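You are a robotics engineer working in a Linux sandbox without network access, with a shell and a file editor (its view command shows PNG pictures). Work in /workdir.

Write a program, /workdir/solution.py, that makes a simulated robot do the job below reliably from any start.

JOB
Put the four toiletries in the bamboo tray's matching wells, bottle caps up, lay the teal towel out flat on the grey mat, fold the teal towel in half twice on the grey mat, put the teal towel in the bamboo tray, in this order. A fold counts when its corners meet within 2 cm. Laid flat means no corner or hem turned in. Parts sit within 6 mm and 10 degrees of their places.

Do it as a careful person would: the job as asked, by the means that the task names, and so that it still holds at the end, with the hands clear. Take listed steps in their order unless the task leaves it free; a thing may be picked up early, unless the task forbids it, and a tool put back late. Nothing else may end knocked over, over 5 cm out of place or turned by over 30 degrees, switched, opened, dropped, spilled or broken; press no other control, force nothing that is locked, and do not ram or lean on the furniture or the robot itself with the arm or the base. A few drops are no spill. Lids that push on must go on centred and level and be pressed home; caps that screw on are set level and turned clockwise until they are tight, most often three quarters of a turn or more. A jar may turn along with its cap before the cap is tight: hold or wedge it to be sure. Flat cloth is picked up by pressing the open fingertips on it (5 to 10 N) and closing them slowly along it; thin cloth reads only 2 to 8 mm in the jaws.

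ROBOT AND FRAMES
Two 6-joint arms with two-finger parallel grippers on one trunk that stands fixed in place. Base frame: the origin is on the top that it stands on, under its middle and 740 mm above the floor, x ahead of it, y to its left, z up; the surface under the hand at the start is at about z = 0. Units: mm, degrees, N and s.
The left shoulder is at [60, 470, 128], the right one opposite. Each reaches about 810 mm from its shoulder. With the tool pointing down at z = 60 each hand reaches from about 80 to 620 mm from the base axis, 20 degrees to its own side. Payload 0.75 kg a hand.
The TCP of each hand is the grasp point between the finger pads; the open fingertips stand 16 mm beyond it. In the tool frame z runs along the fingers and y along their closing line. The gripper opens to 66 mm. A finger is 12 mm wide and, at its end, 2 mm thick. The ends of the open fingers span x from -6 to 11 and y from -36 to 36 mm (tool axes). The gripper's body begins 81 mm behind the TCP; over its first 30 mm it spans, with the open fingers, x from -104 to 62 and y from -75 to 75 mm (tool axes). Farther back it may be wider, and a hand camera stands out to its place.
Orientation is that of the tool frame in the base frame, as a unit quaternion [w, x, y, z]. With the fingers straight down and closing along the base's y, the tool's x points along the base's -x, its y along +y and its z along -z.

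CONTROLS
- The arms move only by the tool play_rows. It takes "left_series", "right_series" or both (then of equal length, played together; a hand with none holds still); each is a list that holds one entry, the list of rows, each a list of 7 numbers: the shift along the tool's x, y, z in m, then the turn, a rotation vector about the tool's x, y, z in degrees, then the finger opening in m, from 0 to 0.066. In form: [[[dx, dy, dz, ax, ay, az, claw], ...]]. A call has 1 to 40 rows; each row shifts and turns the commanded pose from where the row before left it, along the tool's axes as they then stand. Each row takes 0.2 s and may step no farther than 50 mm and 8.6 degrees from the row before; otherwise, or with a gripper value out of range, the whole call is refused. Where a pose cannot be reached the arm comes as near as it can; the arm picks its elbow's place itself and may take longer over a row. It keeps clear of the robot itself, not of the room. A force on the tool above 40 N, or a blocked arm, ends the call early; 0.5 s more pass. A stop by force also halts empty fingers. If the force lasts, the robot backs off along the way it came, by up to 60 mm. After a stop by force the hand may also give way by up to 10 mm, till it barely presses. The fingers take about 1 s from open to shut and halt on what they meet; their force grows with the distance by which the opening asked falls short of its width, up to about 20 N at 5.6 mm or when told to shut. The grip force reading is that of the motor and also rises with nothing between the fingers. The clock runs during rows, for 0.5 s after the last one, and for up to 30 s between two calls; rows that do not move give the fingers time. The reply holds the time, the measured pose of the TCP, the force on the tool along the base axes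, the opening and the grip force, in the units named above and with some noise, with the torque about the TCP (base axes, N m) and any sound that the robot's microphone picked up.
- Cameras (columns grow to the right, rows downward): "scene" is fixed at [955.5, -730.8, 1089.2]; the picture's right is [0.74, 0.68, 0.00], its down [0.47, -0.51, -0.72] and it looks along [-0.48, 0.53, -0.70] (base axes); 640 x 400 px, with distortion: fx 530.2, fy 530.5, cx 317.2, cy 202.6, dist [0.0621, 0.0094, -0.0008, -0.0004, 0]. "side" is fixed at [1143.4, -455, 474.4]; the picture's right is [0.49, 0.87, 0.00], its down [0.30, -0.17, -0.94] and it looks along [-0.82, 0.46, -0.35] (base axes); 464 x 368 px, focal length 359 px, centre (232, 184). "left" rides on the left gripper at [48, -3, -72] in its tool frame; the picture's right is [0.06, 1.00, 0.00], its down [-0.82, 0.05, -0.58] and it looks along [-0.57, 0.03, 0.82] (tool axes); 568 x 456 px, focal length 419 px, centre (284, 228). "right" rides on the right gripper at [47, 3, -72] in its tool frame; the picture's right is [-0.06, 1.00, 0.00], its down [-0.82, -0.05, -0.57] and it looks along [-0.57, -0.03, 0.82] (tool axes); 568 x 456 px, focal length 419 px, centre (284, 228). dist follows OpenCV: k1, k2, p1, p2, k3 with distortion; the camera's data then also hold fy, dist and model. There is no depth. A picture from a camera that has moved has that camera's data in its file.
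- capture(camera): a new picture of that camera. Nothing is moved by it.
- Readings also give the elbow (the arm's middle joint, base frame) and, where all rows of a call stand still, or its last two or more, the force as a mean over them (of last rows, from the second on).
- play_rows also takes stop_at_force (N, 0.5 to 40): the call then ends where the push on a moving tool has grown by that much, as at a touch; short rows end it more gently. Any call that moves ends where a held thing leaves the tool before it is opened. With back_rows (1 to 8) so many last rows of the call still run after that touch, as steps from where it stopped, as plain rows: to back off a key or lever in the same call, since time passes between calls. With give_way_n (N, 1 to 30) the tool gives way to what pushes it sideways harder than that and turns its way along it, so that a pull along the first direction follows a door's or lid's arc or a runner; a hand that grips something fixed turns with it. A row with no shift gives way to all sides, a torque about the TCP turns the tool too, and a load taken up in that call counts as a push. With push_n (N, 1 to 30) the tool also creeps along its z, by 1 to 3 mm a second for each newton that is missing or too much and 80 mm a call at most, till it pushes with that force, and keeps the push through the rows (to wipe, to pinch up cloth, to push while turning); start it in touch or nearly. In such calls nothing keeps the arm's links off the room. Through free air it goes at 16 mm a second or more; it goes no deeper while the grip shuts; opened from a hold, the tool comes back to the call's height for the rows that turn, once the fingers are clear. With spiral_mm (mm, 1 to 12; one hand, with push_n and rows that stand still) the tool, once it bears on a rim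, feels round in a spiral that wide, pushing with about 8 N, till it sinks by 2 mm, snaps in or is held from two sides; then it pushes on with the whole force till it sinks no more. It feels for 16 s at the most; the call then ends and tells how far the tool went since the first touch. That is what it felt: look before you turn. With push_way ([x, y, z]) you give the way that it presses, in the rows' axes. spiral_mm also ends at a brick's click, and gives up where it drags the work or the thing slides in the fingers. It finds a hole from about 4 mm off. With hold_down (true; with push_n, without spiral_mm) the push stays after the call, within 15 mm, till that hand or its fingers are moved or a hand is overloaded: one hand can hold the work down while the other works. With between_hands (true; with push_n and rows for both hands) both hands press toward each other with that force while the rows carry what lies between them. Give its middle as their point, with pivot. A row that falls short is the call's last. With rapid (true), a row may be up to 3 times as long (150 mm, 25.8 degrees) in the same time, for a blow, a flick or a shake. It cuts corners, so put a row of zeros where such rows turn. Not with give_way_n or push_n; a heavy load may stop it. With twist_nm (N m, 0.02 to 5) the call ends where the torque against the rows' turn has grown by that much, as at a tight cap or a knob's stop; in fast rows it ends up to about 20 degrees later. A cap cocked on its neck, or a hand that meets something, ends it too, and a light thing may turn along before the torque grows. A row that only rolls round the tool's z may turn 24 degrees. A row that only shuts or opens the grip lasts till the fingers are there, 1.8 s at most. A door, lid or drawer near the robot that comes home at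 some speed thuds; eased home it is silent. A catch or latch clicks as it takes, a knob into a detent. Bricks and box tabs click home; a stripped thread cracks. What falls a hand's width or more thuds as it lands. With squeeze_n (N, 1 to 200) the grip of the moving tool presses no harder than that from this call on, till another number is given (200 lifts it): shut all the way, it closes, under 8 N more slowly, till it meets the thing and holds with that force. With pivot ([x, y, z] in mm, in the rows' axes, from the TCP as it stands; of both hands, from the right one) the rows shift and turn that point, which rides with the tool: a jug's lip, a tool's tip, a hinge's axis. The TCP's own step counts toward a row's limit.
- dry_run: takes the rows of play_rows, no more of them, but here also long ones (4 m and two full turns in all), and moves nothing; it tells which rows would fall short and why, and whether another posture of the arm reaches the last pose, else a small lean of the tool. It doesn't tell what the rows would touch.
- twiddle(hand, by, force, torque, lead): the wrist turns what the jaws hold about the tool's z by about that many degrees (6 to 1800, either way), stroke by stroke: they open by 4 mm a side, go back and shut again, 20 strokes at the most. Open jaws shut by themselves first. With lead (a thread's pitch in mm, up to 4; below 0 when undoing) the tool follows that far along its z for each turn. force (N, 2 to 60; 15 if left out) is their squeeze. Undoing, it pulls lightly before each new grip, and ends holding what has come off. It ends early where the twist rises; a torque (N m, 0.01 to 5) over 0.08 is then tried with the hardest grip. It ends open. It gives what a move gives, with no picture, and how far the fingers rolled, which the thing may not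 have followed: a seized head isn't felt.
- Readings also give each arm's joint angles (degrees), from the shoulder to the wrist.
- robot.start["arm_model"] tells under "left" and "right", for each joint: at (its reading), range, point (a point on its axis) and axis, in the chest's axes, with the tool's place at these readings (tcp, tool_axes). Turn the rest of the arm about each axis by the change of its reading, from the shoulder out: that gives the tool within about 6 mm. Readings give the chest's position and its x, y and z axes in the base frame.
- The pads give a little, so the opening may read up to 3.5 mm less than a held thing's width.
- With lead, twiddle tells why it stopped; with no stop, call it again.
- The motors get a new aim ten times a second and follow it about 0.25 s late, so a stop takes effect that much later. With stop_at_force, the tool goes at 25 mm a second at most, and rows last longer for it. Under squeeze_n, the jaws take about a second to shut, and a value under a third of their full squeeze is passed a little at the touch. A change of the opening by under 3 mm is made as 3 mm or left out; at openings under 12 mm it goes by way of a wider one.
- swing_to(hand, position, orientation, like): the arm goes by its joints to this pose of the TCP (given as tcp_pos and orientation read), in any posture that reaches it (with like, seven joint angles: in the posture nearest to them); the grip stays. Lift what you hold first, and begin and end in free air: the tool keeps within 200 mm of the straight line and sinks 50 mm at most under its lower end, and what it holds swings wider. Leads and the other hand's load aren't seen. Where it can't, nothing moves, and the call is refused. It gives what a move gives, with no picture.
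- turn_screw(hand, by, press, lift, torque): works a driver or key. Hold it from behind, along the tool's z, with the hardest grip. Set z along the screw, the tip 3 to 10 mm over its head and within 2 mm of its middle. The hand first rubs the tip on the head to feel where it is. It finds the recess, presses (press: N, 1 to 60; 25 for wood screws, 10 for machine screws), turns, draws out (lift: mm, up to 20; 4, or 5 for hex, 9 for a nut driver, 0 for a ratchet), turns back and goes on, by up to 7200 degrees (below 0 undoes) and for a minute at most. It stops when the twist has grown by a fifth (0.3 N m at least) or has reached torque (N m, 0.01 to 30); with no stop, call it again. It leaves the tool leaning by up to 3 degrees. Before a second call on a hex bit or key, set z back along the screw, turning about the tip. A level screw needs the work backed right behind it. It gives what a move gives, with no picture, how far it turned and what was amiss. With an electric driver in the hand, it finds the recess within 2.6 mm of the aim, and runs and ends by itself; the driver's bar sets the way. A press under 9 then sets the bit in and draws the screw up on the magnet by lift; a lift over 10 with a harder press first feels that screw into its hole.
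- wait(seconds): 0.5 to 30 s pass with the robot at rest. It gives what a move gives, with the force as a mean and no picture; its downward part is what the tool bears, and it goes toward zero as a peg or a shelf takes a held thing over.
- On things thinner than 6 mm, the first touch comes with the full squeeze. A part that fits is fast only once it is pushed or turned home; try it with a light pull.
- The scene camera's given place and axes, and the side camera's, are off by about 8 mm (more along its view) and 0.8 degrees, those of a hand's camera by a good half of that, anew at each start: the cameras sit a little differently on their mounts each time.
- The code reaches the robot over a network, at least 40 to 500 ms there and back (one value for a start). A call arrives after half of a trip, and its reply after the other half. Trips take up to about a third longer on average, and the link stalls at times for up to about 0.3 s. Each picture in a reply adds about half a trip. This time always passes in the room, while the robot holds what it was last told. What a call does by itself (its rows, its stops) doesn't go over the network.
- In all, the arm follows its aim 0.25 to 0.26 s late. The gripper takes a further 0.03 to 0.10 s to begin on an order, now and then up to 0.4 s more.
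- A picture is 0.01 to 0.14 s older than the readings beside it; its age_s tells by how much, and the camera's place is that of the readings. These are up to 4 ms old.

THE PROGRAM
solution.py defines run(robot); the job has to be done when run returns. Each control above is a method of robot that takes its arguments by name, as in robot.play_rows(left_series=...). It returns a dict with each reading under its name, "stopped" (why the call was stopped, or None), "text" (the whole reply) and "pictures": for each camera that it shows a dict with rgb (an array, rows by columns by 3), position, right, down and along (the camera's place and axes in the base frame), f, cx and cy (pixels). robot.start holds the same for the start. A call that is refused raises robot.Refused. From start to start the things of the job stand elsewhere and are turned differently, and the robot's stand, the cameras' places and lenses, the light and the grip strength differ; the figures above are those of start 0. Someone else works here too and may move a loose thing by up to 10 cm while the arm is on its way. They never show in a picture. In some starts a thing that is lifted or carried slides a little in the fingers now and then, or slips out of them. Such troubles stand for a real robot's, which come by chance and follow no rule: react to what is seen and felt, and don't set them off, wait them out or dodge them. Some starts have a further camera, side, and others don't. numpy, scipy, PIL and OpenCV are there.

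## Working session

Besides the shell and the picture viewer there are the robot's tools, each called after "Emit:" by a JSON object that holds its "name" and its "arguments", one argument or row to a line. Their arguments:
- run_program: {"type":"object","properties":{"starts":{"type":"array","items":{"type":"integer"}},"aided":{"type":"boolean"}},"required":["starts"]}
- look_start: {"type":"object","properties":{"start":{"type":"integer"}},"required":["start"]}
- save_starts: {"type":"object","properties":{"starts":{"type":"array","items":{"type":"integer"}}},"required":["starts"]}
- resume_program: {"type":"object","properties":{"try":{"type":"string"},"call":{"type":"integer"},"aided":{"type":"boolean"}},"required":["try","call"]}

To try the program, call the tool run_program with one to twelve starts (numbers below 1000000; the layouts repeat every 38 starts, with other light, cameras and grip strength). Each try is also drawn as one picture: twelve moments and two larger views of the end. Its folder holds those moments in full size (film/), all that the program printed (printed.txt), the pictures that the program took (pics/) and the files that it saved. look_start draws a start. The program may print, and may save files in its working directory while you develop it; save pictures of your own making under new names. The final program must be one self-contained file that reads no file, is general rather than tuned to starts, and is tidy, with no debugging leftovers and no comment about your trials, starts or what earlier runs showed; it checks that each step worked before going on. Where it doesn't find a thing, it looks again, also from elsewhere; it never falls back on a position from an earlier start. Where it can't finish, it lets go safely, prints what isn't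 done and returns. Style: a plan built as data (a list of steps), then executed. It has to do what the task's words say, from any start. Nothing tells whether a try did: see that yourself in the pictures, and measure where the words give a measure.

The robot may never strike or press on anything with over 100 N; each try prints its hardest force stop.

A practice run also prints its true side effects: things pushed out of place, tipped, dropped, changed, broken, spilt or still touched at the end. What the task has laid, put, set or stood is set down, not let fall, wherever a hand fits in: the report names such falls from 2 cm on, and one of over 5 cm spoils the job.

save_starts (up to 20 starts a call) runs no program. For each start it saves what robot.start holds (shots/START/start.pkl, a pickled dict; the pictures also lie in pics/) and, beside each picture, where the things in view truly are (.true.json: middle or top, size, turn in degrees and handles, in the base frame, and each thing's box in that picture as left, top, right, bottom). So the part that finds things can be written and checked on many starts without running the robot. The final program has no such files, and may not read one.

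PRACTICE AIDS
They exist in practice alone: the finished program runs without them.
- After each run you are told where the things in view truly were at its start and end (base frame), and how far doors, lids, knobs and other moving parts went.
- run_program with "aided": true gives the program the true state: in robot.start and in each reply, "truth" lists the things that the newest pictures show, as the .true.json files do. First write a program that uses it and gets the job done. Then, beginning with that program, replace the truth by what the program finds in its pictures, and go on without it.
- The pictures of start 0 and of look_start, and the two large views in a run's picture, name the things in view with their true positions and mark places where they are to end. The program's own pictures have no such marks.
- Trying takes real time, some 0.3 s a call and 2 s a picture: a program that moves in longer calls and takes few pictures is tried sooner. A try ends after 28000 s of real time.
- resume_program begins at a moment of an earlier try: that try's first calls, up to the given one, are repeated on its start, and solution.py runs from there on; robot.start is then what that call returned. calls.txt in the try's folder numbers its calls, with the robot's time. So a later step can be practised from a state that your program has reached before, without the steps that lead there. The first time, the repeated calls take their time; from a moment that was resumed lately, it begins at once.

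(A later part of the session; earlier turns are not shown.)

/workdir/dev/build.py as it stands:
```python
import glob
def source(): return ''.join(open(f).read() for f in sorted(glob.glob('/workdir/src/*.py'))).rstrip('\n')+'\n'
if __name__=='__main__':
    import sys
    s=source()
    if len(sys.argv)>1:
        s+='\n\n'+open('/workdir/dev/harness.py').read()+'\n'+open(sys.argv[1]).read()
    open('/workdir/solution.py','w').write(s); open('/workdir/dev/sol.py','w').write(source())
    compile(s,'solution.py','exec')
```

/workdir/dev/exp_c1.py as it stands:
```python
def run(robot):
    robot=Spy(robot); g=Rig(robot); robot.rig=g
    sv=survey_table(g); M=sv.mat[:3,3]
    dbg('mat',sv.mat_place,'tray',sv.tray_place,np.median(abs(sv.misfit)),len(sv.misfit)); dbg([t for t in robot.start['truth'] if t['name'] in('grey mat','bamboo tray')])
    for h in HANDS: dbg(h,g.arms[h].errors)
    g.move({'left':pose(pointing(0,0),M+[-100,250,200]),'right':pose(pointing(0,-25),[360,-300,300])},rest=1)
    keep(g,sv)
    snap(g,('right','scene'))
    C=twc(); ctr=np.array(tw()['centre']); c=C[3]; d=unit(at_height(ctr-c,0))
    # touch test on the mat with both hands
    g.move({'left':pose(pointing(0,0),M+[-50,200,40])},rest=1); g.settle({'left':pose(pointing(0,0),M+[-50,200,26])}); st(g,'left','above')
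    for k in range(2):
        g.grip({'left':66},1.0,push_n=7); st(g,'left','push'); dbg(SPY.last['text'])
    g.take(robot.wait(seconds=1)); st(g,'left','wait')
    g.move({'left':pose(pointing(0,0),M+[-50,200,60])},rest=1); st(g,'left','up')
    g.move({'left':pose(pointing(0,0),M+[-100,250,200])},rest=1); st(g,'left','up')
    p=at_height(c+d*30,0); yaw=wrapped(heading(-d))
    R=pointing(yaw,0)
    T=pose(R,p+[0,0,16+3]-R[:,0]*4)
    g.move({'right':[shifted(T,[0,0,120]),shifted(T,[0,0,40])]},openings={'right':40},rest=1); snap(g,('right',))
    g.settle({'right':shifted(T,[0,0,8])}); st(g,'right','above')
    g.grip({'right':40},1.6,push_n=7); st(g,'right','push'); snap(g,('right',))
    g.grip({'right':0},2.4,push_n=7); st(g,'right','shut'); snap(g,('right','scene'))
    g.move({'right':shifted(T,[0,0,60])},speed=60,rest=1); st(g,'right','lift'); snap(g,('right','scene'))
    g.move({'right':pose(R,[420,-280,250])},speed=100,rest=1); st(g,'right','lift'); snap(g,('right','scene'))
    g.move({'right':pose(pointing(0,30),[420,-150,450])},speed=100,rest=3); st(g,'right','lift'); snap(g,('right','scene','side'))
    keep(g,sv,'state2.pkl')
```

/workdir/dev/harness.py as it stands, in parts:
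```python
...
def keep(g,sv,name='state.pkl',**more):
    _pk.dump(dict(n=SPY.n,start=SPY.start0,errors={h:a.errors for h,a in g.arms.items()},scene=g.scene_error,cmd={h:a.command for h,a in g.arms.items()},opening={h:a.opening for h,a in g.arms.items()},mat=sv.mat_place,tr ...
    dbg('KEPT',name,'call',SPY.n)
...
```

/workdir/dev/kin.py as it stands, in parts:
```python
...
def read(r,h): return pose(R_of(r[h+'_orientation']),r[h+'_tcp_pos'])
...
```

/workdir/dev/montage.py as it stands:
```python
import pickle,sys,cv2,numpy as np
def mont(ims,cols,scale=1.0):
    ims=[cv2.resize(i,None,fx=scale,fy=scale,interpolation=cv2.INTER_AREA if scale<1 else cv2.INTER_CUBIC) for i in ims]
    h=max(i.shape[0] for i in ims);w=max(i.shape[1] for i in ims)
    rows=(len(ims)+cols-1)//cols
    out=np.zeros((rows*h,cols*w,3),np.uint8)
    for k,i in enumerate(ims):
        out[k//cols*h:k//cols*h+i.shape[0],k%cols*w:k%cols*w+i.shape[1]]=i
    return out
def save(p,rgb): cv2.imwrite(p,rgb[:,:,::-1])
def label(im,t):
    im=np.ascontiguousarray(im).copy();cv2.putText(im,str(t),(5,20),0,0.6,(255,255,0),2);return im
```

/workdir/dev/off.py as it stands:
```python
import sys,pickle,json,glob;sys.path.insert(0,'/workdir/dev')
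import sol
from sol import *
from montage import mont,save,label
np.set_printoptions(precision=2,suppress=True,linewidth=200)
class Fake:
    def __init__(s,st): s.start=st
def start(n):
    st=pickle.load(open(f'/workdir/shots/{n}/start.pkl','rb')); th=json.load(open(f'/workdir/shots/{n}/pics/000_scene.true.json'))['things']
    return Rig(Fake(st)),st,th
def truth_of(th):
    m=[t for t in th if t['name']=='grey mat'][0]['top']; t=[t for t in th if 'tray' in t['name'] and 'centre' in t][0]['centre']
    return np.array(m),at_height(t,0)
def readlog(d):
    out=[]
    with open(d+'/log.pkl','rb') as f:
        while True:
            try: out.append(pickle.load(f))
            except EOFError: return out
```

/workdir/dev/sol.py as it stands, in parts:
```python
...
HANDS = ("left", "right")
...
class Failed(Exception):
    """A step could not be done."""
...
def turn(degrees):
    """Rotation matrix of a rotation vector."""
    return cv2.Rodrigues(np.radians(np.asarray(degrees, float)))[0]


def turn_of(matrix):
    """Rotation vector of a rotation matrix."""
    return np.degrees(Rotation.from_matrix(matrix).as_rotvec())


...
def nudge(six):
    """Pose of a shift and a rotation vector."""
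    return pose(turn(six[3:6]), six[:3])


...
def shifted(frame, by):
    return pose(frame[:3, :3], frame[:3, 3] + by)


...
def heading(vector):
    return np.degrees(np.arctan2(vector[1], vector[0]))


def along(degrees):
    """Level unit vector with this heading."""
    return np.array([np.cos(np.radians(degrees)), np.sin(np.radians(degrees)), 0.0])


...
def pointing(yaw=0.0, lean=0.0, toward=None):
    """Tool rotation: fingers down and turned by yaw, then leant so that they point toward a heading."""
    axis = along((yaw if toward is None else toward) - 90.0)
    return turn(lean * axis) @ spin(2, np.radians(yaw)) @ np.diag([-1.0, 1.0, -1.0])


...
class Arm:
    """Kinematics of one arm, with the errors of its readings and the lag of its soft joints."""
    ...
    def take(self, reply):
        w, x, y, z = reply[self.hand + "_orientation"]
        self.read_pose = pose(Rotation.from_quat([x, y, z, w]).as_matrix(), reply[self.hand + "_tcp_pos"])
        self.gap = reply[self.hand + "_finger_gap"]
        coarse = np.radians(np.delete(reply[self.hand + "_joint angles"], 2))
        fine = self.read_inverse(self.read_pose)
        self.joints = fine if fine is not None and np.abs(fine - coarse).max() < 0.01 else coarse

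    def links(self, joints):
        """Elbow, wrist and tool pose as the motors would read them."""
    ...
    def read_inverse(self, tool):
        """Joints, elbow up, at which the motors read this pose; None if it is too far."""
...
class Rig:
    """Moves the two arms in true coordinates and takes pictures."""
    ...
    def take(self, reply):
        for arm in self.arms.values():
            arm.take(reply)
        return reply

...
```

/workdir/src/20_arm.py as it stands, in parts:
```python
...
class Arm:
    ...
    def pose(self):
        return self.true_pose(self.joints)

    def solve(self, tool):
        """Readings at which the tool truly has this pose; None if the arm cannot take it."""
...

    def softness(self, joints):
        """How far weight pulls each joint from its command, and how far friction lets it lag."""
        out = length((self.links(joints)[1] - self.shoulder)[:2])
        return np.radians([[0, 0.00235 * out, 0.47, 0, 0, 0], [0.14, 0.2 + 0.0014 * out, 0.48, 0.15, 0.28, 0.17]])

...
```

```bash
cd /workdir && python3 - <<'E'
p='src/20_arm.py'; s=open(p).read()
s=s.replace('''    def softness(self, joints):''','''    def reaching(self, position, rotation, spare=4):
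        """The pose at a position with this rotation, leant away from the shoulder as little as the arm needs."""
        axis = along(heading(np.subtract(position, self.shoulder)) - 90.0)
        for lean in range(0, 91, 2):
            if all(self.solve(pose(turn((lean - less) * axis) @ rotation, position)) is not None for less in (0, spare)):
                return pose(turn(lean * axis) @ rotation, position)
        raise Failed(f"the {self.hand} hand cannot reach {np.round(position)}")

    def softness(self, joints):''')
open(p,'w').write(s)
p='dev/exp_c1.py'; s=open(p).read()
s=s.replace("pose(pointing(0,-25),[360,-300,300])","g.arms['right'].reaching([340,-300,280],pointing(0,-25))")
s=s.replace("shifted(T,[0,0,120])","g.arms['right'].reaching(T[:3,3]+[0,0,120],R)")
s=s.replace("pose(R,[420,-280,250])","g.arms['right'].reaching([420,-280,250],R)").replace("pose(pointing(0,30),[420,-150,450])","g.arms['right'].reaching([400,-180,450],R)")
s=s.replace("    keep(g,sv)\n","    keep(g,sv)\n",1)
open(p,'w').write(s)
E
python3 dev/build.py dev/exp_c1.py
```

```text
(no output)
```

Emit:
{"name": "run_program", "arguments": {
  "starts": [0],
  "aided": true
}}

```text
start 0: the program ran to its end; ended at 76 s after 54 calls; force stops 0; side effects: wg towel is still touched; picture: runs/008_start0/film.png
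truly, at the start (base frame, mm): boxed soap middle [543.0, 242.0, 11.0], turned 55.0 degrees; toothpaste carton middle [548.0, 405.0, 38.0], turned -41.0 degrees; little shampoo bottle middle [562.0, 322.0, 39.0], turned 7.0 degrees; little shampoo bottle middle [534.0, 494.0, 39.0], turned 70.0 degrees; teal towel middle [405.0, -295.0, 21.0], its own corners [[426.0, -331.0, 3.0], [330.0, -385.0, 16.0], [382.0, -164.0, 3.0], [542.0, -282.0, 3.0]], 33% lying open; grey mat top [385.0, -30.0, 0.0], turned 90.0 degrees; bamboo tray top [338.0, 391.0, 6.0], turned 90.0 degrees; bamboo tray middle [338.0, 360.0, 12.0], turned 90.0 degrees
truly, at the end (base frame, mm): boxed soap middle [543.0, 242.0, 11.0], turned 55.0 degrees; toothpaste carton middle [548.0, 405.0, 38.0], turned -41.0 degrees; little shampoo bottle middle [562.0, 322.0, 39.0], turned 7.0 degrees; little shampoo bottle middle [534.0, 494.0, 39.0], turned 70.0 degrees; teal towel middle [390.0, -179.0, 201.0], its own corners [[406.0, -146.0, 60.0], [326.0, -261.0, 6.0], [416.0, -182.0, 189.0], [420.0, -183.0, 451.0]], 18% lying open; grey mat top [385.0, -30.0, 0.0], turned 90.0 degrees; bamboo tray top [338.0, 391.0, 6.0], turned 90.0 degrees; bamboo tray middle [338.0, 360.0, 12.0], turned 90.0 degrees
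```

```bash
cd /workdir && cat runs/008_start0/dbg.txt | cut -c1-700; ls runs/008_start0/pics | tail -30
```

```text
[21 28s] mat [383.7 -31.5  -0.2] tray [338.2 359.1  -0.3] 0.1709450767351987 2935
[21 28s] [{'name': 'grey mat', 'top': [385.0, -30.0, 0.0], 'size': [470.0, 340.0], 'yaw': 90.0}, {'name': 'bamboo tray', 'top': [338.0, 391.0, 6.0], 'size': [196.0, 258.0], 'yaw': 90.0}, {'name': 'bamboo tray', 'centre': [338.0, 360.0, 12.0], 'size': [270.0, 270.0, 24.0], 'yaw': 90.0, 'tilt': 0, 'foot_top_z': [0.0, 24.0]}]
[21 28s] left [-0.1  0.4 -0.1  0.9 -0.4  2.4  0.4  1.6 -3.3  0.6  0.2 -0.1 -0.3  0.7  1.1 -0.  -0.3  0. ]
[21 28s] right [-0.3 -0.6  0.3  0.4  1.2  1.9 -2.5 -1.1  2.3  0.5  0.4  0.1  1.1 -0.8 -0.7  0.   0.5 -0. ]
[22 34s] KEPT state.pkl call 22
[24 34s]  corners [[426.0, -331.0, 3.0], [330.0, -385.0, 16.0], [382.0, -164.0, 3.0], [542.0, -282.0, 3.0]] open 0.33 top 68.0
[28 40s] above left [332.9 168.8  26. ] gap 66.0 F [0.1, 1.3, -6.1] grip 0.0
[29 42s] push left [337.1 163.7  23.6] gap 66.0 F [1.3, -1.1, 4.5] grip 0.0
[29 42s] time_s: 41.8
left_tcp_pos: [338.3, 164.9, 24.0]
left_orientation: [0.013, 0.025, 1.0, -0.006]
left_wrist_force: [1.3, -1.1, 4.5]
left_mean force: [0.36, -0.02, 0.24]
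left_wrist_torque: [0.13, 0.21, 0.04]
left_finger_gap: 66.0
left_grip_force: 0.0
left_joint angles: [47.9, 19.9, 0.0, 103.8, -0.8, 54.9, 45.5]
left_elbow: [166.1, 353.0, 390.0]
right_tcp_pos: [343.2, -296.9, 280.1]
right_orientation: [-0.204, -0.014, 0.979, 0.002]
right_wrist_force: [-6.1, -3.5, -4.8]
right_mean force: [-6.76, -3.18, -4.15]
right_wrist_torque: [-0.02, -0.21, -0.05]
right_finger_gap: 66.0
right_grip_force: 0.1
right_joint angles: [25.6, 9.1, 0.0, 71.7, 11.4, 120.3, 27.8]
right_elbow: [156.0, -424.0, 415.0]
left joints allow a turn about the tool's z of: [220.0, -130.0]
chest position: [-0.0, -0.1, 128.0]
chest axes: [[1.0, 0.0, 0.0], [0.0, 1.0, 0.0], [0.0, 0.0, 1.0]]
[30 44s] push left [337.6 163.3  17.2] gap 66.0 F [0.6, 0.2, 16.8] grip 0.1
[30 44s] time_s: 43.6
left_tcp_pos: [338.8, 164.5, 17.6]
left_orientation: [0.014, 0.024, 1.0, -0.006]
left_wrist_force: [0.6, 0.2, 16.8]
left_mean force: [0.4, -0.46, 11.51]
left_wrist_torque: [0.79, 0.44, 0.12]
left_finger_gap: 66.0
left_grip_force: 0.1
left_joint angles: [48.0, 20.7, 0.0, 104.0, -0.9, 53.8, 45.7]
left_elbow: [168.0, 350.1, 388.0]
right_tcp_pos: [343.3, -296.8, 280.2]
right_orientation: [-0.204, -0.014, 0.979, 0.002]
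right_wrist_force: [-5.8, -2.4, -3.8]
right_mean force: [-6.11, -2.93, -3.75]
right_wrist_torque: [0.0, -0.17, -0.01]
right_finger_gap: 66.0
right_grip_force: 0.0
right_joint angles: [25.6, 9.1, 0.0, 71.7, 11.4, 120.3, 27.8]
right_elbow: [156.0, -424.0, 415.0]
left joints allow a turn about the tool's z of: [220.0, -130.0]
chest position: [-0.0, -0.1, 128.0]
chest axes: [[1.0, 0.0, 0.0002], [0.0, 1.0, 0.0001], [-0.0002, -0.0001, 1.0]]
[31 45s] wait left [337.6 163.3  17.2] gap 66.0 F [0.0, 0.5, 17.7] grip 0.0
[32 47s] up left [329.6 171.8  41.3] gap 66.0 F [-0.3, 0.4, -6.5] grip 0.1
[33 49s] up left [283.2 220.1 201.1] gap 66.0 F [1.2, -1.9, -6.2] grip 0.0
[35 52s]  corners [[426.0, -331.0, 3.0], [330.0, -385.0, 16.0], [382.0, -164.0, 3.0], [542.0, -282.0, 3.0]] open 0.33 top 68.0
[39 58s] above right [ 515.4 -284.9   27.6] gap 41.5 F [-8.5, -4.3, -0.2] grip 0.0
[40 60s] push right [ 520.9 -282.2   17.5] gap 38.4 F [0.2, 0.7, 12.0] grip 0.0
[41 60s]  corners [[426.0, -331.0, 3.0], [330.0, -385.0, 16.0], [382.0, -164.0, 3.0], [544.0, -281.0, 5.0]] open 0.33 top 68.0
[42 64s] shut right [ 521.2 -280.6   17.7] gap 5.0 F [-6.1, -1.7, 9.7] grip 13.2
[44 64s]  corners [[426.0, -331.0, 3.0], [331.0, -385.0, 16.0], [377.0, -154.0, 3.0], [541.0, -283.0, 12.0]] open 0.33 top 67.0
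[45 67s] lift right [ 511.3 -286.7   60.8] gap 4.7 F [3.0, 0.7, -5.7] grip 13.2
[47 67s]  corners [[426.0, -331.0, 3.0], [330.0, -385.0, 16.0], [375.0, -151.0, 3.0], [531.0, -290.0, 54.0]] open 0.32 top 67.0
[48 71s] lift right [ 419.2 -280.5  249.1] gap 4.7 F [2.8, 0.7, -6.7] grip 12.8
[50 71s]  corners [[426.0, -331.0, 3.0], [330.0, -385.0, 16.0], [427.0, -193.0, 9.0], [439.0, -284.0, 243.0]] open 0.22 top 245.0
[51 75s] lift right [ 399.5 -180.9  450.3] gap 4.7 F [-7.3, -6.1, -10.9] grip 12.7
[54 75s]  corners [[406.0, -145.0, 60.0], [326.0, -261.0, 6.0], [420.0, -180.0, 189.0], [420.0, -183.0, 451.0]] open 0.18 top 452.0
[54 75s] KEPT state2.pkl call 54
024_left.json
024_left.png
025_right.json
025_right.png
028_right.json
028_right.png
029_scene.json
029_scene.png
043_right.json
043_right.png
050_right.json
050_right.png
053_right.json
053_right.png
054_scene.json
054_scene.png
056_right.json
056_right.png
057_scene.json
057_scene.png
059_right.json
059_right.png
060_scene.json
060_scene.png
062_right.json
062_right.png
063_scene.json
063_scene.png
064_side.json
064_side.png
```

View /workdir/runs/008_start0/film.png

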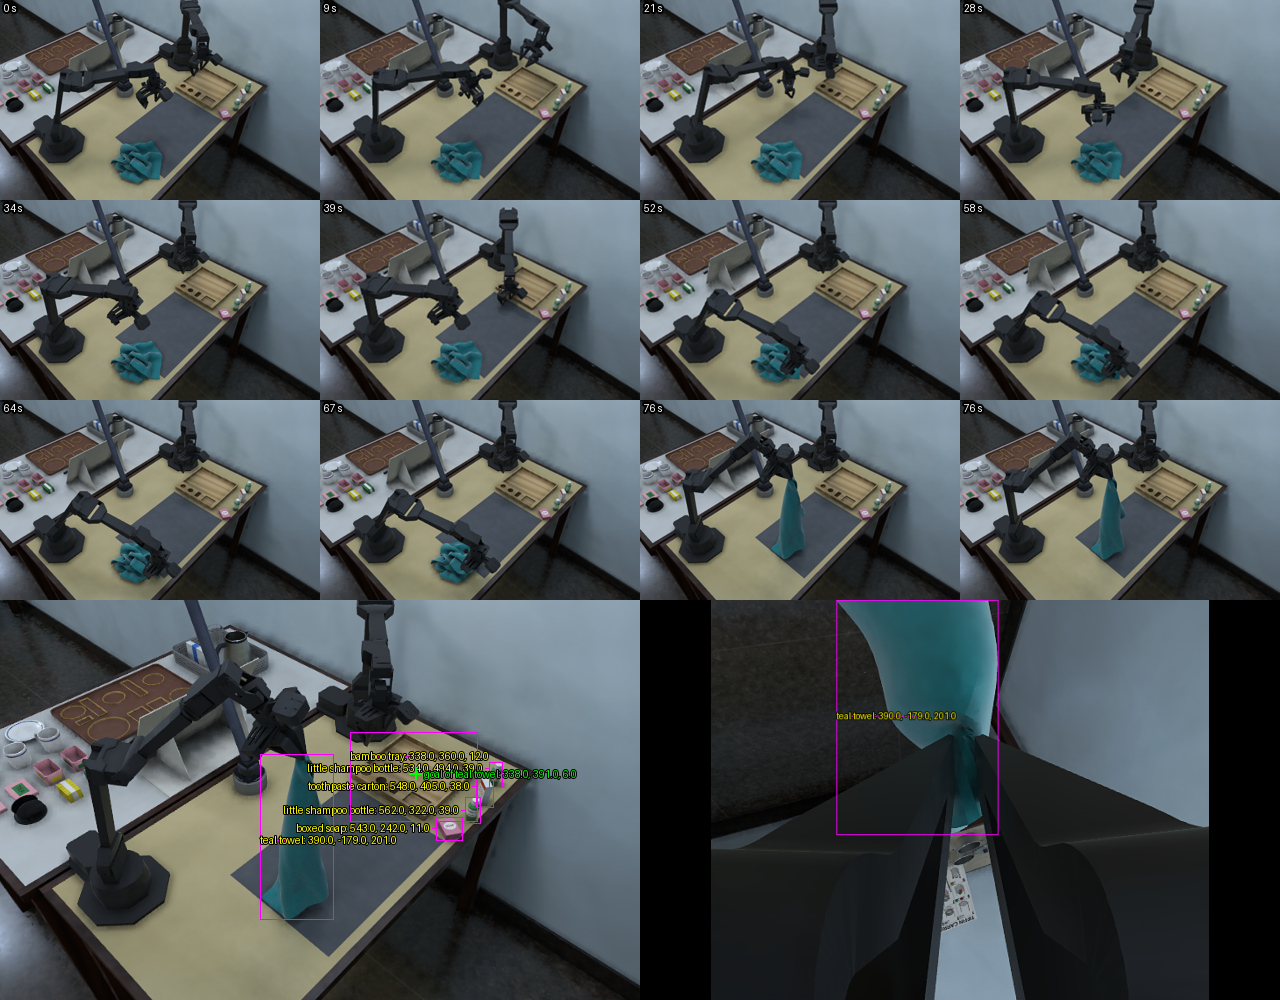

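```bash
cd /workdir/dev && cat > an1.py <<'E'
from off import *
import sys
L=readlog(sys.argv[1]); h=sys.argv[2]; a,b=map(int,sys.argv[3:5])
g=Rig(Fake(L[0][2])); arm=g.arms[h]
for i in range(a,b+1):
    name,kw,d=L[i]
    if name=='capture': continue
    arm.take(d); nxt=L[min(i+1,len(L)-1)][2]['state']['cmd'][h]
    n=len(kw.get(h+'_series',[[]])[0])
    print(i,name,n,{k:v for k,v in kw.items() if 'series' not in k},'q',np.degrees(arm.joints),'cmd-q',np.degrees(nxt-arm.joints),'F',d[h+'_wrist_force'])
E
python3 an1.py ../runs/008_start0 left 25 33;python3 an1.py ../runs/008_start0 right 34 51; python3 - <<'E'
from off import *
ims=[cv2.imread(f'/workdir/runs/008_start0/pics/{n}.png')[:,:,::-1] for n in ('028_right','043_right','050_right','053_right','056_right','064_side')]
save('/workdir/view/a.png',mont(ims,3))
E
```

```text
25 play_rows 7 {} q [ 47.98  18.54 102.25  -0.85  59.15  45.66] cmd-q [-0.14 -0.52 -0.47  0.15 -0.2  -0.17] F [-6.5, 8.2, 2.0]
26 play_rows 4 {} q [ 47.54  19.99 103.1   -0.29  57.15  44.26] cmd-q [ 0.1  -0.57  0.01 -0.15 -0.28  0.17] F [1.6, -1.3, 3.8]
27 play_rows 2 {} q [ 47.58  19.63 104.09  -0.67  56.54  45.43] cmd-q [ 0.14 -1.72 -0.44 -0.14  0.11 -0.1 ] F [8.5, -8.5, -2.6]
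28 play_rows 2 {} q [ 47.92  19.55 103.74  -0.86  56.98  45.64] cmd-q [ 0.01 -1.67 -1.05  0.19  0.23 -0.65] F [0.1, 1.3, -6.1]
29 play_rows 5 {'push_n': 7} q [ 47.92  19.86 103.79  -0.74  54.82  45.48] cmd-q [ 0.01 -1.98 -1.1   0.07  2.38 -0.49] F [1.3, -1.1, 4.5]
30 play_rows 5 {'push_n': 7} q [ 47.95  20.59 104.07  -0.86  53.74  45.7 ] cmd-q [-0.02 -2.71 -1.38  0.19  3.47 -0.71] F [0.6, 0.2, 16.8]
31 wait 0 {'seconds': 1} q [ 47.95  20.59 104.07  -0.86  53.74  45.7 ] cmd-q [-0.02 -1.73 -0.95  0.15  0.28 -0.17] F [0.0, 0.5, 17.7]
32 play_rows 4 {} q [ 47.81  18.35 102.24  -0.5   61.52  44.85] cmd-q [-0.14 -1.73 -0.95 -0.02  0.28  0.15] F [-0.3, 0.4, -6.5]
33 play_rows 7 {} q [ 48.16  -4.41 100.32  -0.73  84.2   45.14] cmd-q [ 0.23 -1.11 -1.14 -0.12  0.19  0.76] F [1.2, -1.9, -6.2]
34 play_rows 11 {} q [22.19 31.22 77.57 -0.89 70.17 15.03] cmd-q [ 0.4  -0.27 -0.54  0.1  -0.04  0.12] F [1.5, -0.3, 4.3]
36 play_rows 7 {} q [22.82 33.55 79.98 -1.01 65.57 15.78] cmd-q [ 0.03 -0.3  -0.46  0.15 -0.26 -0.17] F [2.4, 0.3, 3.5]
37 play_rows 2 {} q [22.76 33.62 79.69 -0.37 65.36 14.77] cmd-q [-0.14 -0.76 -0.95 -0.13  0.25  0.17] F [2.1, 1.3, 0.3]
38 play_rows 2 {} q [22.63 33.41 79.76 -0.37 65.49 15.09] cmd-q [-0.05 -1.77 -0.95 -0.15  0.28  0.17] F [7.1, 2.8, -6.3]
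39 play_rows 1 {} q [22.66 33.46 79.5  -0.56 65.88 14.85] cmd-q [ 0.19 -0.39 -0.94 -0.24 -0.    0.43] F [-8.5, -4.3, -0.2]
40 play_rows 8 {'push_n': 7} q [22.81 34.53 79.7  -0.83 63.23 15.25] cmd-q [ 0.05 -1.46 -1.14  0.04  2.64  0.04] F [0.2, 0.7, 12.0]
42 play_rows 12 {'push_n': 7} q [23.   34.53 79.68 -0.92 63.05 15.25] cmd-q [-0.14 -1.46 -1.11  0.12  2.83  0.04] F [-6.1, -1.7, 9.7]
45 play_rows 8 {} q [22.68 31.63 75.97 -0.56 73.31 14.82] cmd-q [-0.08 -3.65 -1.85  0.08  0.51  0.11] F [3.0, 0.7, -5.7]
48 play_rows 13 {} q [28.75  9.29 73.91 -0.89 95.44 20.97] cmd-q [ 0.04 -1.49 -1.44  0.06  0.56  0.11] F [2.8, 0.7, -6.7]
51 play_rows 16 {} q [41.67  8.65 40.11 -1.21 94.45 33.57] cmd-q [ 0.2  -0.52 -0.05 -0.18 -0.68  0.16] F [-7.3, -6.1, -10.9]
```

View /workdir/view/a.png

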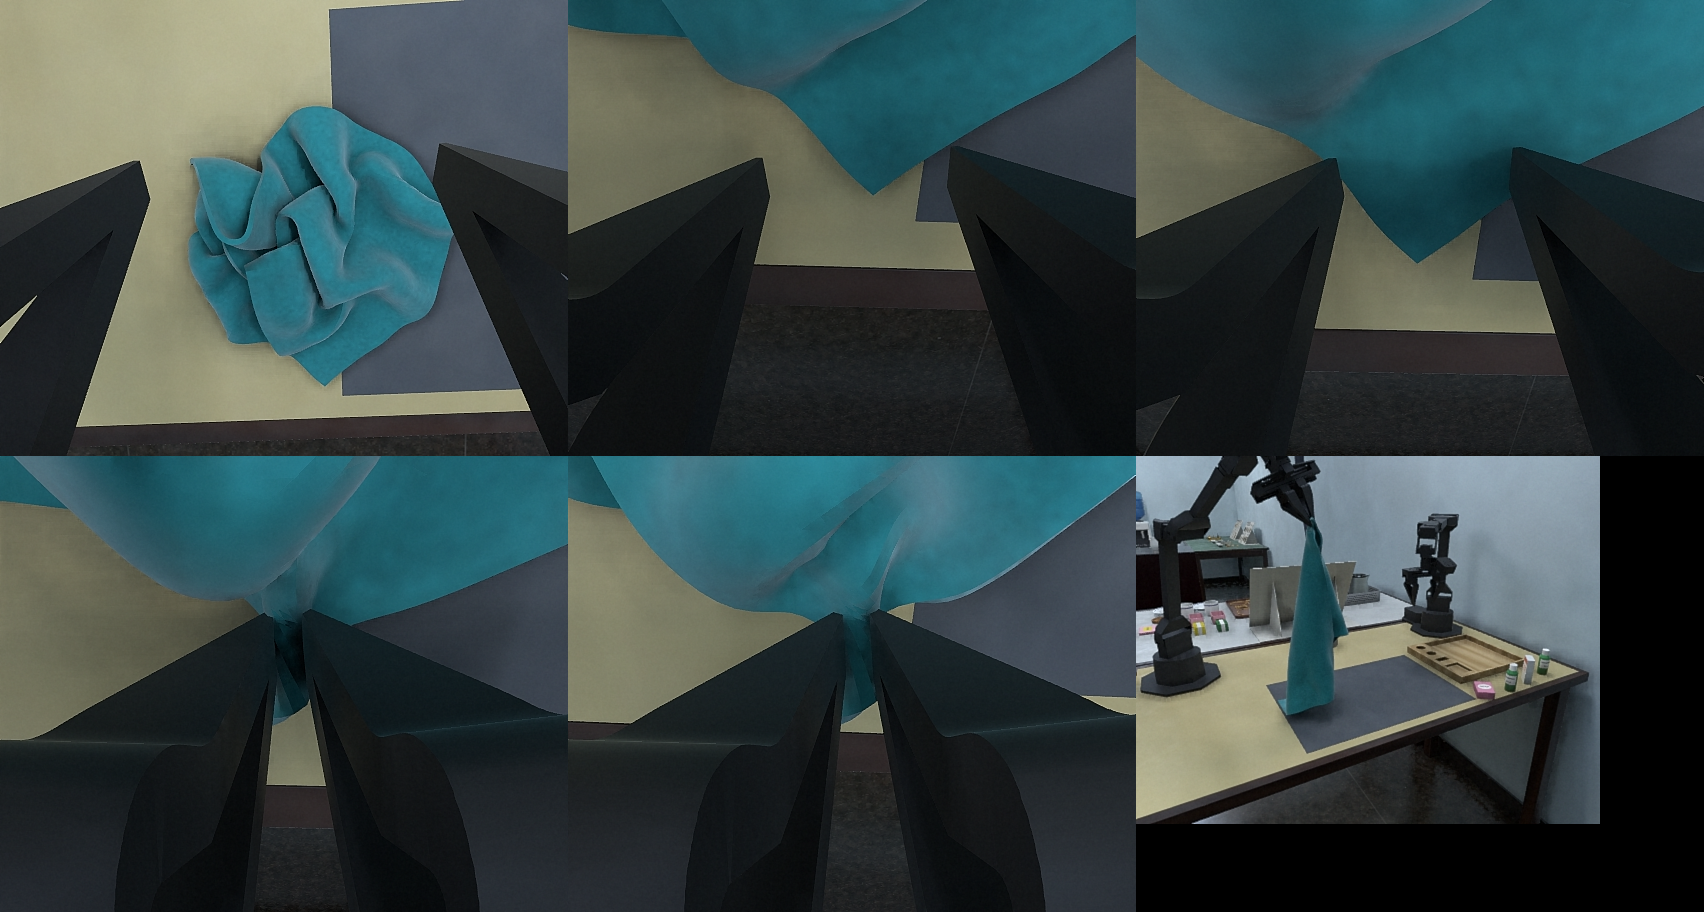

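```bash
cd /workdir/dev && cat > an_k.py <<'E'
from off import *
def jac(arm,q):
    T=arm.links(q)[2]; J=np.zeros((6,6))
    for i in range(6):
        d=np.zeros(6); d[i]=1e-5; T2=arm.links(q+d)[2]
        J[:3,i]=(T2[:3,3]-T[:3,3])/1e-5/1000; J[3:,i]=np.radians(turn_of(T2[:3,:3]@T[:3,:3].T))/1e-5
    return J
for run in ('005_start1','005_start5','005_start8'):
  L=readlog('../runs/'+run); g=Rig(Fake(L[0][2]))
  for h in HANDS:
    arm=g.arms[h]; X=[];Y=[]
    for i in range(1,len(L)-1):
        name,kw,d=L[i]
        if name!='play_rows' or h+'_series' not in kw: continue
        arm.take(d); c=L[i+1][2]['state']['cmd'][h]
        tau=jac(arm,arm.joints).T@np.r_[d[h+'_wrist_force'],d[h+'_wrist_torque']]
        X.append(np.degrees(c-arm.joints+arm.softness(arm.joints)[0])); Y.append(tau)
    X=np.array(X);Y=np.array(Y)
    f=[np.polyfit(X[:,j],Y[:,j],1) for j in range(6)]
    print(run,h,len(X),'K',np.array(f)[:,0],'off',np.array(f)[:,1],'res',np.array([np.std(Y[:,j]-np.polyval(f[j],X[:,j])) for j in range(6)]),'max',np.percentile(abs(Y),90,axis=0))
E
python3 an_k.py
```

```text
Traceback (most recent call last):
  File "/workdir/dev/an_k.py", line 19, in <module>
    f=[np.polyfit(X[:,j],Y[:,j],1) for j in range(6)]
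                  ~^^^^^
IndexError: too many indices for array: array is 1-dimensional, but 2 were indexed
```

```bash
cd /workdir/dev && python3 - <<'E'
from off import *
L=readlog('../runs/005_start1'); print(len(L)); 
for l in L[:5]: print(l[0],list(l[1].keys()),list(l[2].keys())[:30])
E
ls -la ../runs/005_start1
```

```text
3
start [] ['stopped', 'text', 'time_s', 'left_tcp_pos', 'left_orientation', 'left_wrist_force', 'left_wrist_torque', 'left_finger_gap', 'left_grip_force', 'left_joint angles', 'left_elbow', 'right_tcp_pos', 'right_orientation', 'right_wrist_force', 'right_wrist_torque', 'right_finger_gap', 'right_grip_force', 'right_joint angles', 'right_elbow', 'chest position', 'chest axes', 'truth', 'pictures', 'arm_model']
swing_to ['hand', 'position', 'orientation', 'like'] ['stopped', 'time_s', 'left_tcp_pos', 'left_orientation', 'left_wrist_force', 'left_wrist_torque', 'left_finger_gap', 'left_grip_force', 'left_joint angles', 'left_elbow', 'right_tcp_pos', 'right_orientation', 'right_wrist_force', 'right_wrist_torque', 'right_finger_gap', 'right_grip_force', 'right_joint angles', 'right_elbow', 'chest position', 'chest axes', 'truth', 'pictures', 'state']
swing_to ['hand', 'position', 'orientation', 'like'] ['stopped', 'time_s', 'left_tcp_pos', 'left_orientation', 'left_wrist_force', 'left_wrist_torque', 'left_finger_gap', 'left_grip_force', 'left_joint angles', 'left_elbow', 'right_tcp_pos', 'right_orientation', 'right_wrist_force', 'right_wrist_torque', 'right_finger_gap', 'right_grip_force', 'right_joint angles', 'right_elbow', 'chest position', 'chest axes', 'truth', 'pictures', 'state']
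total 3652
drwxr-xr-x  4 agent agent    4096 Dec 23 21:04 .
drwxr-xr-x 12 agent agent    4096 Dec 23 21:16 ..
-rw-r--r--  1 agent agent      34 Jan  1  1970 calls.txt
-rw-r--r--  1 agent agent       0 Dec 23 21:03 dbg.txt
drwxr-xr-x  2 agent agent    4096 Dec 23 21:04 film
-rw-r--r--  1 agent agent  841991 Jan  1  1970 film.png
-rw-r--r--  1 agent agent 2847149 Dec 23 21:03 log.pkl
drwxr-xr-x  2 agent agent    4096 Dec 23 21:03 pics
-rw-r--r--  1 agent agent    1386 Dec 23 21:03 printed.txt
-rw-r--r--  1 agent agent   17235 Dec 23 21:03 solution.py
```

```bash
cd /workdir/dev && cat > an_k.py <<'E'
from off import *
def jac(arm,q):
    T=arm.links(q)[2]; J=np.zeros((6,6))
    for i in range(6):
        d=np.zeros(6); d[i]=1e-5; T2=arm.links(q+d)[2]
        J[:3,i]=(T2[:3,3]-T[:3,3])/1e-5/1000; J[3:,i]=np.radians(turn_of(T2[:3,:3]@T[:3,:3].T))/1e-5
    return J
for run in ('007_start0','008_start0'):
  L=readlog('../runs/'+run); g=Rig(Fake(L[0][2]))
  for h in HANDS:
    arm=Arm(h,L[0][2]); C=arm.read_pose.copy()
    print(run,h)
    for i in range(1,len(L)):
        name,kw,d=L[i]
        if name!='play_rows' or h+'_series' not in kw: continue
        if 'push_n' in kw: break
        for r in kw[h+'_series'][0]: C=C@nudge(np.r_[np.array(r[:3])*1000,r[3:6]])
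        arm.take(d); c=arm.read_inverse(C)
        tau=jac(arm,arm.joints).T@np.r_[d[h+'_wrist_force'],d[h+'_wrist_torque']]
        print(i,np.degrees(c-arm.joints+arm.softness(arm.joints)[0]),tau)
E
python3 an_k.py; ls ../runs/003_start0
```

```text
007_start0 left
1 [ 0.08  0.41 -0.15  0.23  0.7  -0.3 ] [-0.48  1.12 -0.44 -0.34 -1.22  0.05]
4 [ 0.24  0.22  0.64 -0.28 -0.05  0.48] [-0.62  0.32 -2.88  0.28 -1.83 -0.02]
7 [ 0.22  1.59  0.02 -0.25  0.02 -0.01] [-0.91  0.88  3.95  0.02  2.5   0.01]
10 [-0.11  0.09  0.57  0.35  0.01 -0.48] [ 0.49  0.09 -3.39 -0.12 -2.09 -0.  ]
13 [-0.04  1.26  1.02 -0.1   0.18 -0.3 ] [ 0.   -0.89 -0.71  0.1   0.05 -0.01]
16 [-0.17  1.46 -0.01  0.15  0.03 -0.1 ] [ 0.11  0.17  1.56 -0.01  1.24  0.  ]
19 [ 0.07  0.06  0.74  0.65 -0.19 -0.4 ] [-0.43  0.4  -2.19 -0.22 -1.53 -0.05]
007_start0 right
1 [ 0.12 -0.02  0.95  0.15 -0.05  0.53] [-0.99  0.14 -3.04  0.12 -2.61  0.03]
4 [ 0.28  1.44  0.79 -0.13 -0.17  0.07] [-0.04 -1.45 -1.59  0.09 -0.34 -0.  ]
7 [ 0.19  1.42  0.76 -0.39 -0.49  0.13] [-0.32 -1.58 -1.06 -0.13  0.21 -0.01]
10 [0.09 1.57 0.04 0.34 0.25 0.18] [-0.71  0.35  3.22 -0.03  1.54  0.01]
13 [-0.1   1.42  0.19  0.47 -0.3  -0.3 ] [-0.29  0.49  2.54  0.07  1.99  0.  ]
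16 [-0.28  0.31  0.69  0.3   0.06 -0.13] [ 0.71  0.26 -2.81  0.01 -2.28 -0.03]
19 [-0.21  1.49 -0.15  0.04  0.46 -0.07] [-0.35  0.69  3.38  0.26  1.73  0.04]
008_start0 left
1 [ 0.04 -0.03 -0.02  0.11  0.25 -0.26] [-0.38  1.65  0.99 -0.39 -0.66  0.05]
4 [-0.04  0.02  0.87  0.17 -0.22  0.32] [-0.61  0.31 -2.9   0.31 -1.84 -0.01]
7 [ 0.14  1.41  0.33 -0.12 -0.26  0.24] [-0.91  0.88  3.97  0.01  2.52  0.01]
10 [-0.02  0.06  0.67  0.25 -0.1  -0.63] [ 0.38 -0.03 -3.42 -0.03 -2.28  0.02]
13 [-0.05  1.33  0.9   0.06  0.17 -0.43] [ 0.04 -0.86 -1.13  0.07 -0.06  0.  ]
16 [-0.19  1.8  -0.47  0.09  0.19 -0.13] [0.11 0.53 3.33 0.05 2.26 0.01]
19 [ 0.03  0.01  0.79  0.53 -0.25 -0.41] [-0.4   0.19 -3.4  -0.17 -2.19 -0.04]
22 [-0.13  0.17 -0.14  0.24  0.18  0.14] [-0.01  2.04  1.53  0.11 -0.41  0.  ]
25 [-0.32  1.32  0.26  0.45 -0.31 -0.7 ] [-0.32  0.33  3.41 -0.07  2.32  0.02]
26 [-0.07  1.27  1.27  0.07 -0.62  0.19] [-0.06 -1.53 -1.46 -0.12 -0.17 -0.06]
27 [ 0.18  0.08  0.81  0.09 -0.22 -0.08] [-0.23  0.02 -3.54 -0.06 -2.19  0.03]
28 [ 0.05  0.13  0.21  0.42 -0.09 -0.63] [-0.4   2.39  1.67 -0.13 -0.    0.01]
008_start0 right
1 [ 0.26  0.25  0.58 -0.22  0.19  0.63] [-1.03  0.11 -3.05  0.13 -2.44  0.03]
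4 [ 0.28  1.34  0.7  -0.09 -0.34  0.18] [-0.   -0.79 -0.19  0.11  0.46  0.  ]
7 [ 0.15  1.57  0.55 -0.31 -0.18  0.19] [-0.33 -1.77 -1.56 -0.09 -0.08 -0.  ]
10 [ 0.04  1.72 -0.13  0.39  0.43  0.23] [-0.68  0.38  3.26  0.22  1.56 -0.04]
13 [-0.05  1.42  0.14  0.38 -0.44 -0.05] [-0.41  1.21  4.16  0.1   2.95  0.  ]
16 [-0.27  0.62  0.33  0.23  0.66  0.03] [ 0.68  0.13 -3.32  0.16 -2.53  0.04]
19 [-0.08  1.4   0.03  0.13  0.15  0.37] [-0.37  0.69  3.4   0.17  1.74  0.02]
22 [ 0.33  1.36  0.17 -0.04  0.23  0.5 ] [ 0.53  0.24  2.8  -0.17  1.32  0.07]
34 [ 0.34  1.31  1.02 -0.5  -0.27  0.61] [-0.43 -1.91 -1.31 -0.06  0.03  0.02]
36 [ 0.2   1.3   1.12 -0.1  -0.51  0.01] [-0.27 -1.67 -1.42 -0.28 -0.18 -0.06]
37 [-0.02  0.83  0.46 -0.39  0.    0.36] [ 0.21 -0.16 -0.63 -0.03 -0.25 -0.02]
38 [ 0.08 -0.18  0.21 -0.69  0.14  0.38] [-0.08  2.36 -0.66  0.05 -1.49  0.02]
39 [ 0.31  1.2   0.24 -0.77 -0.16  0.64] [-0.37  0.78  2.8  -0.14  1.64  0.01]
calls.txt
film
film.png
pics
printed.txt
solution.py
```

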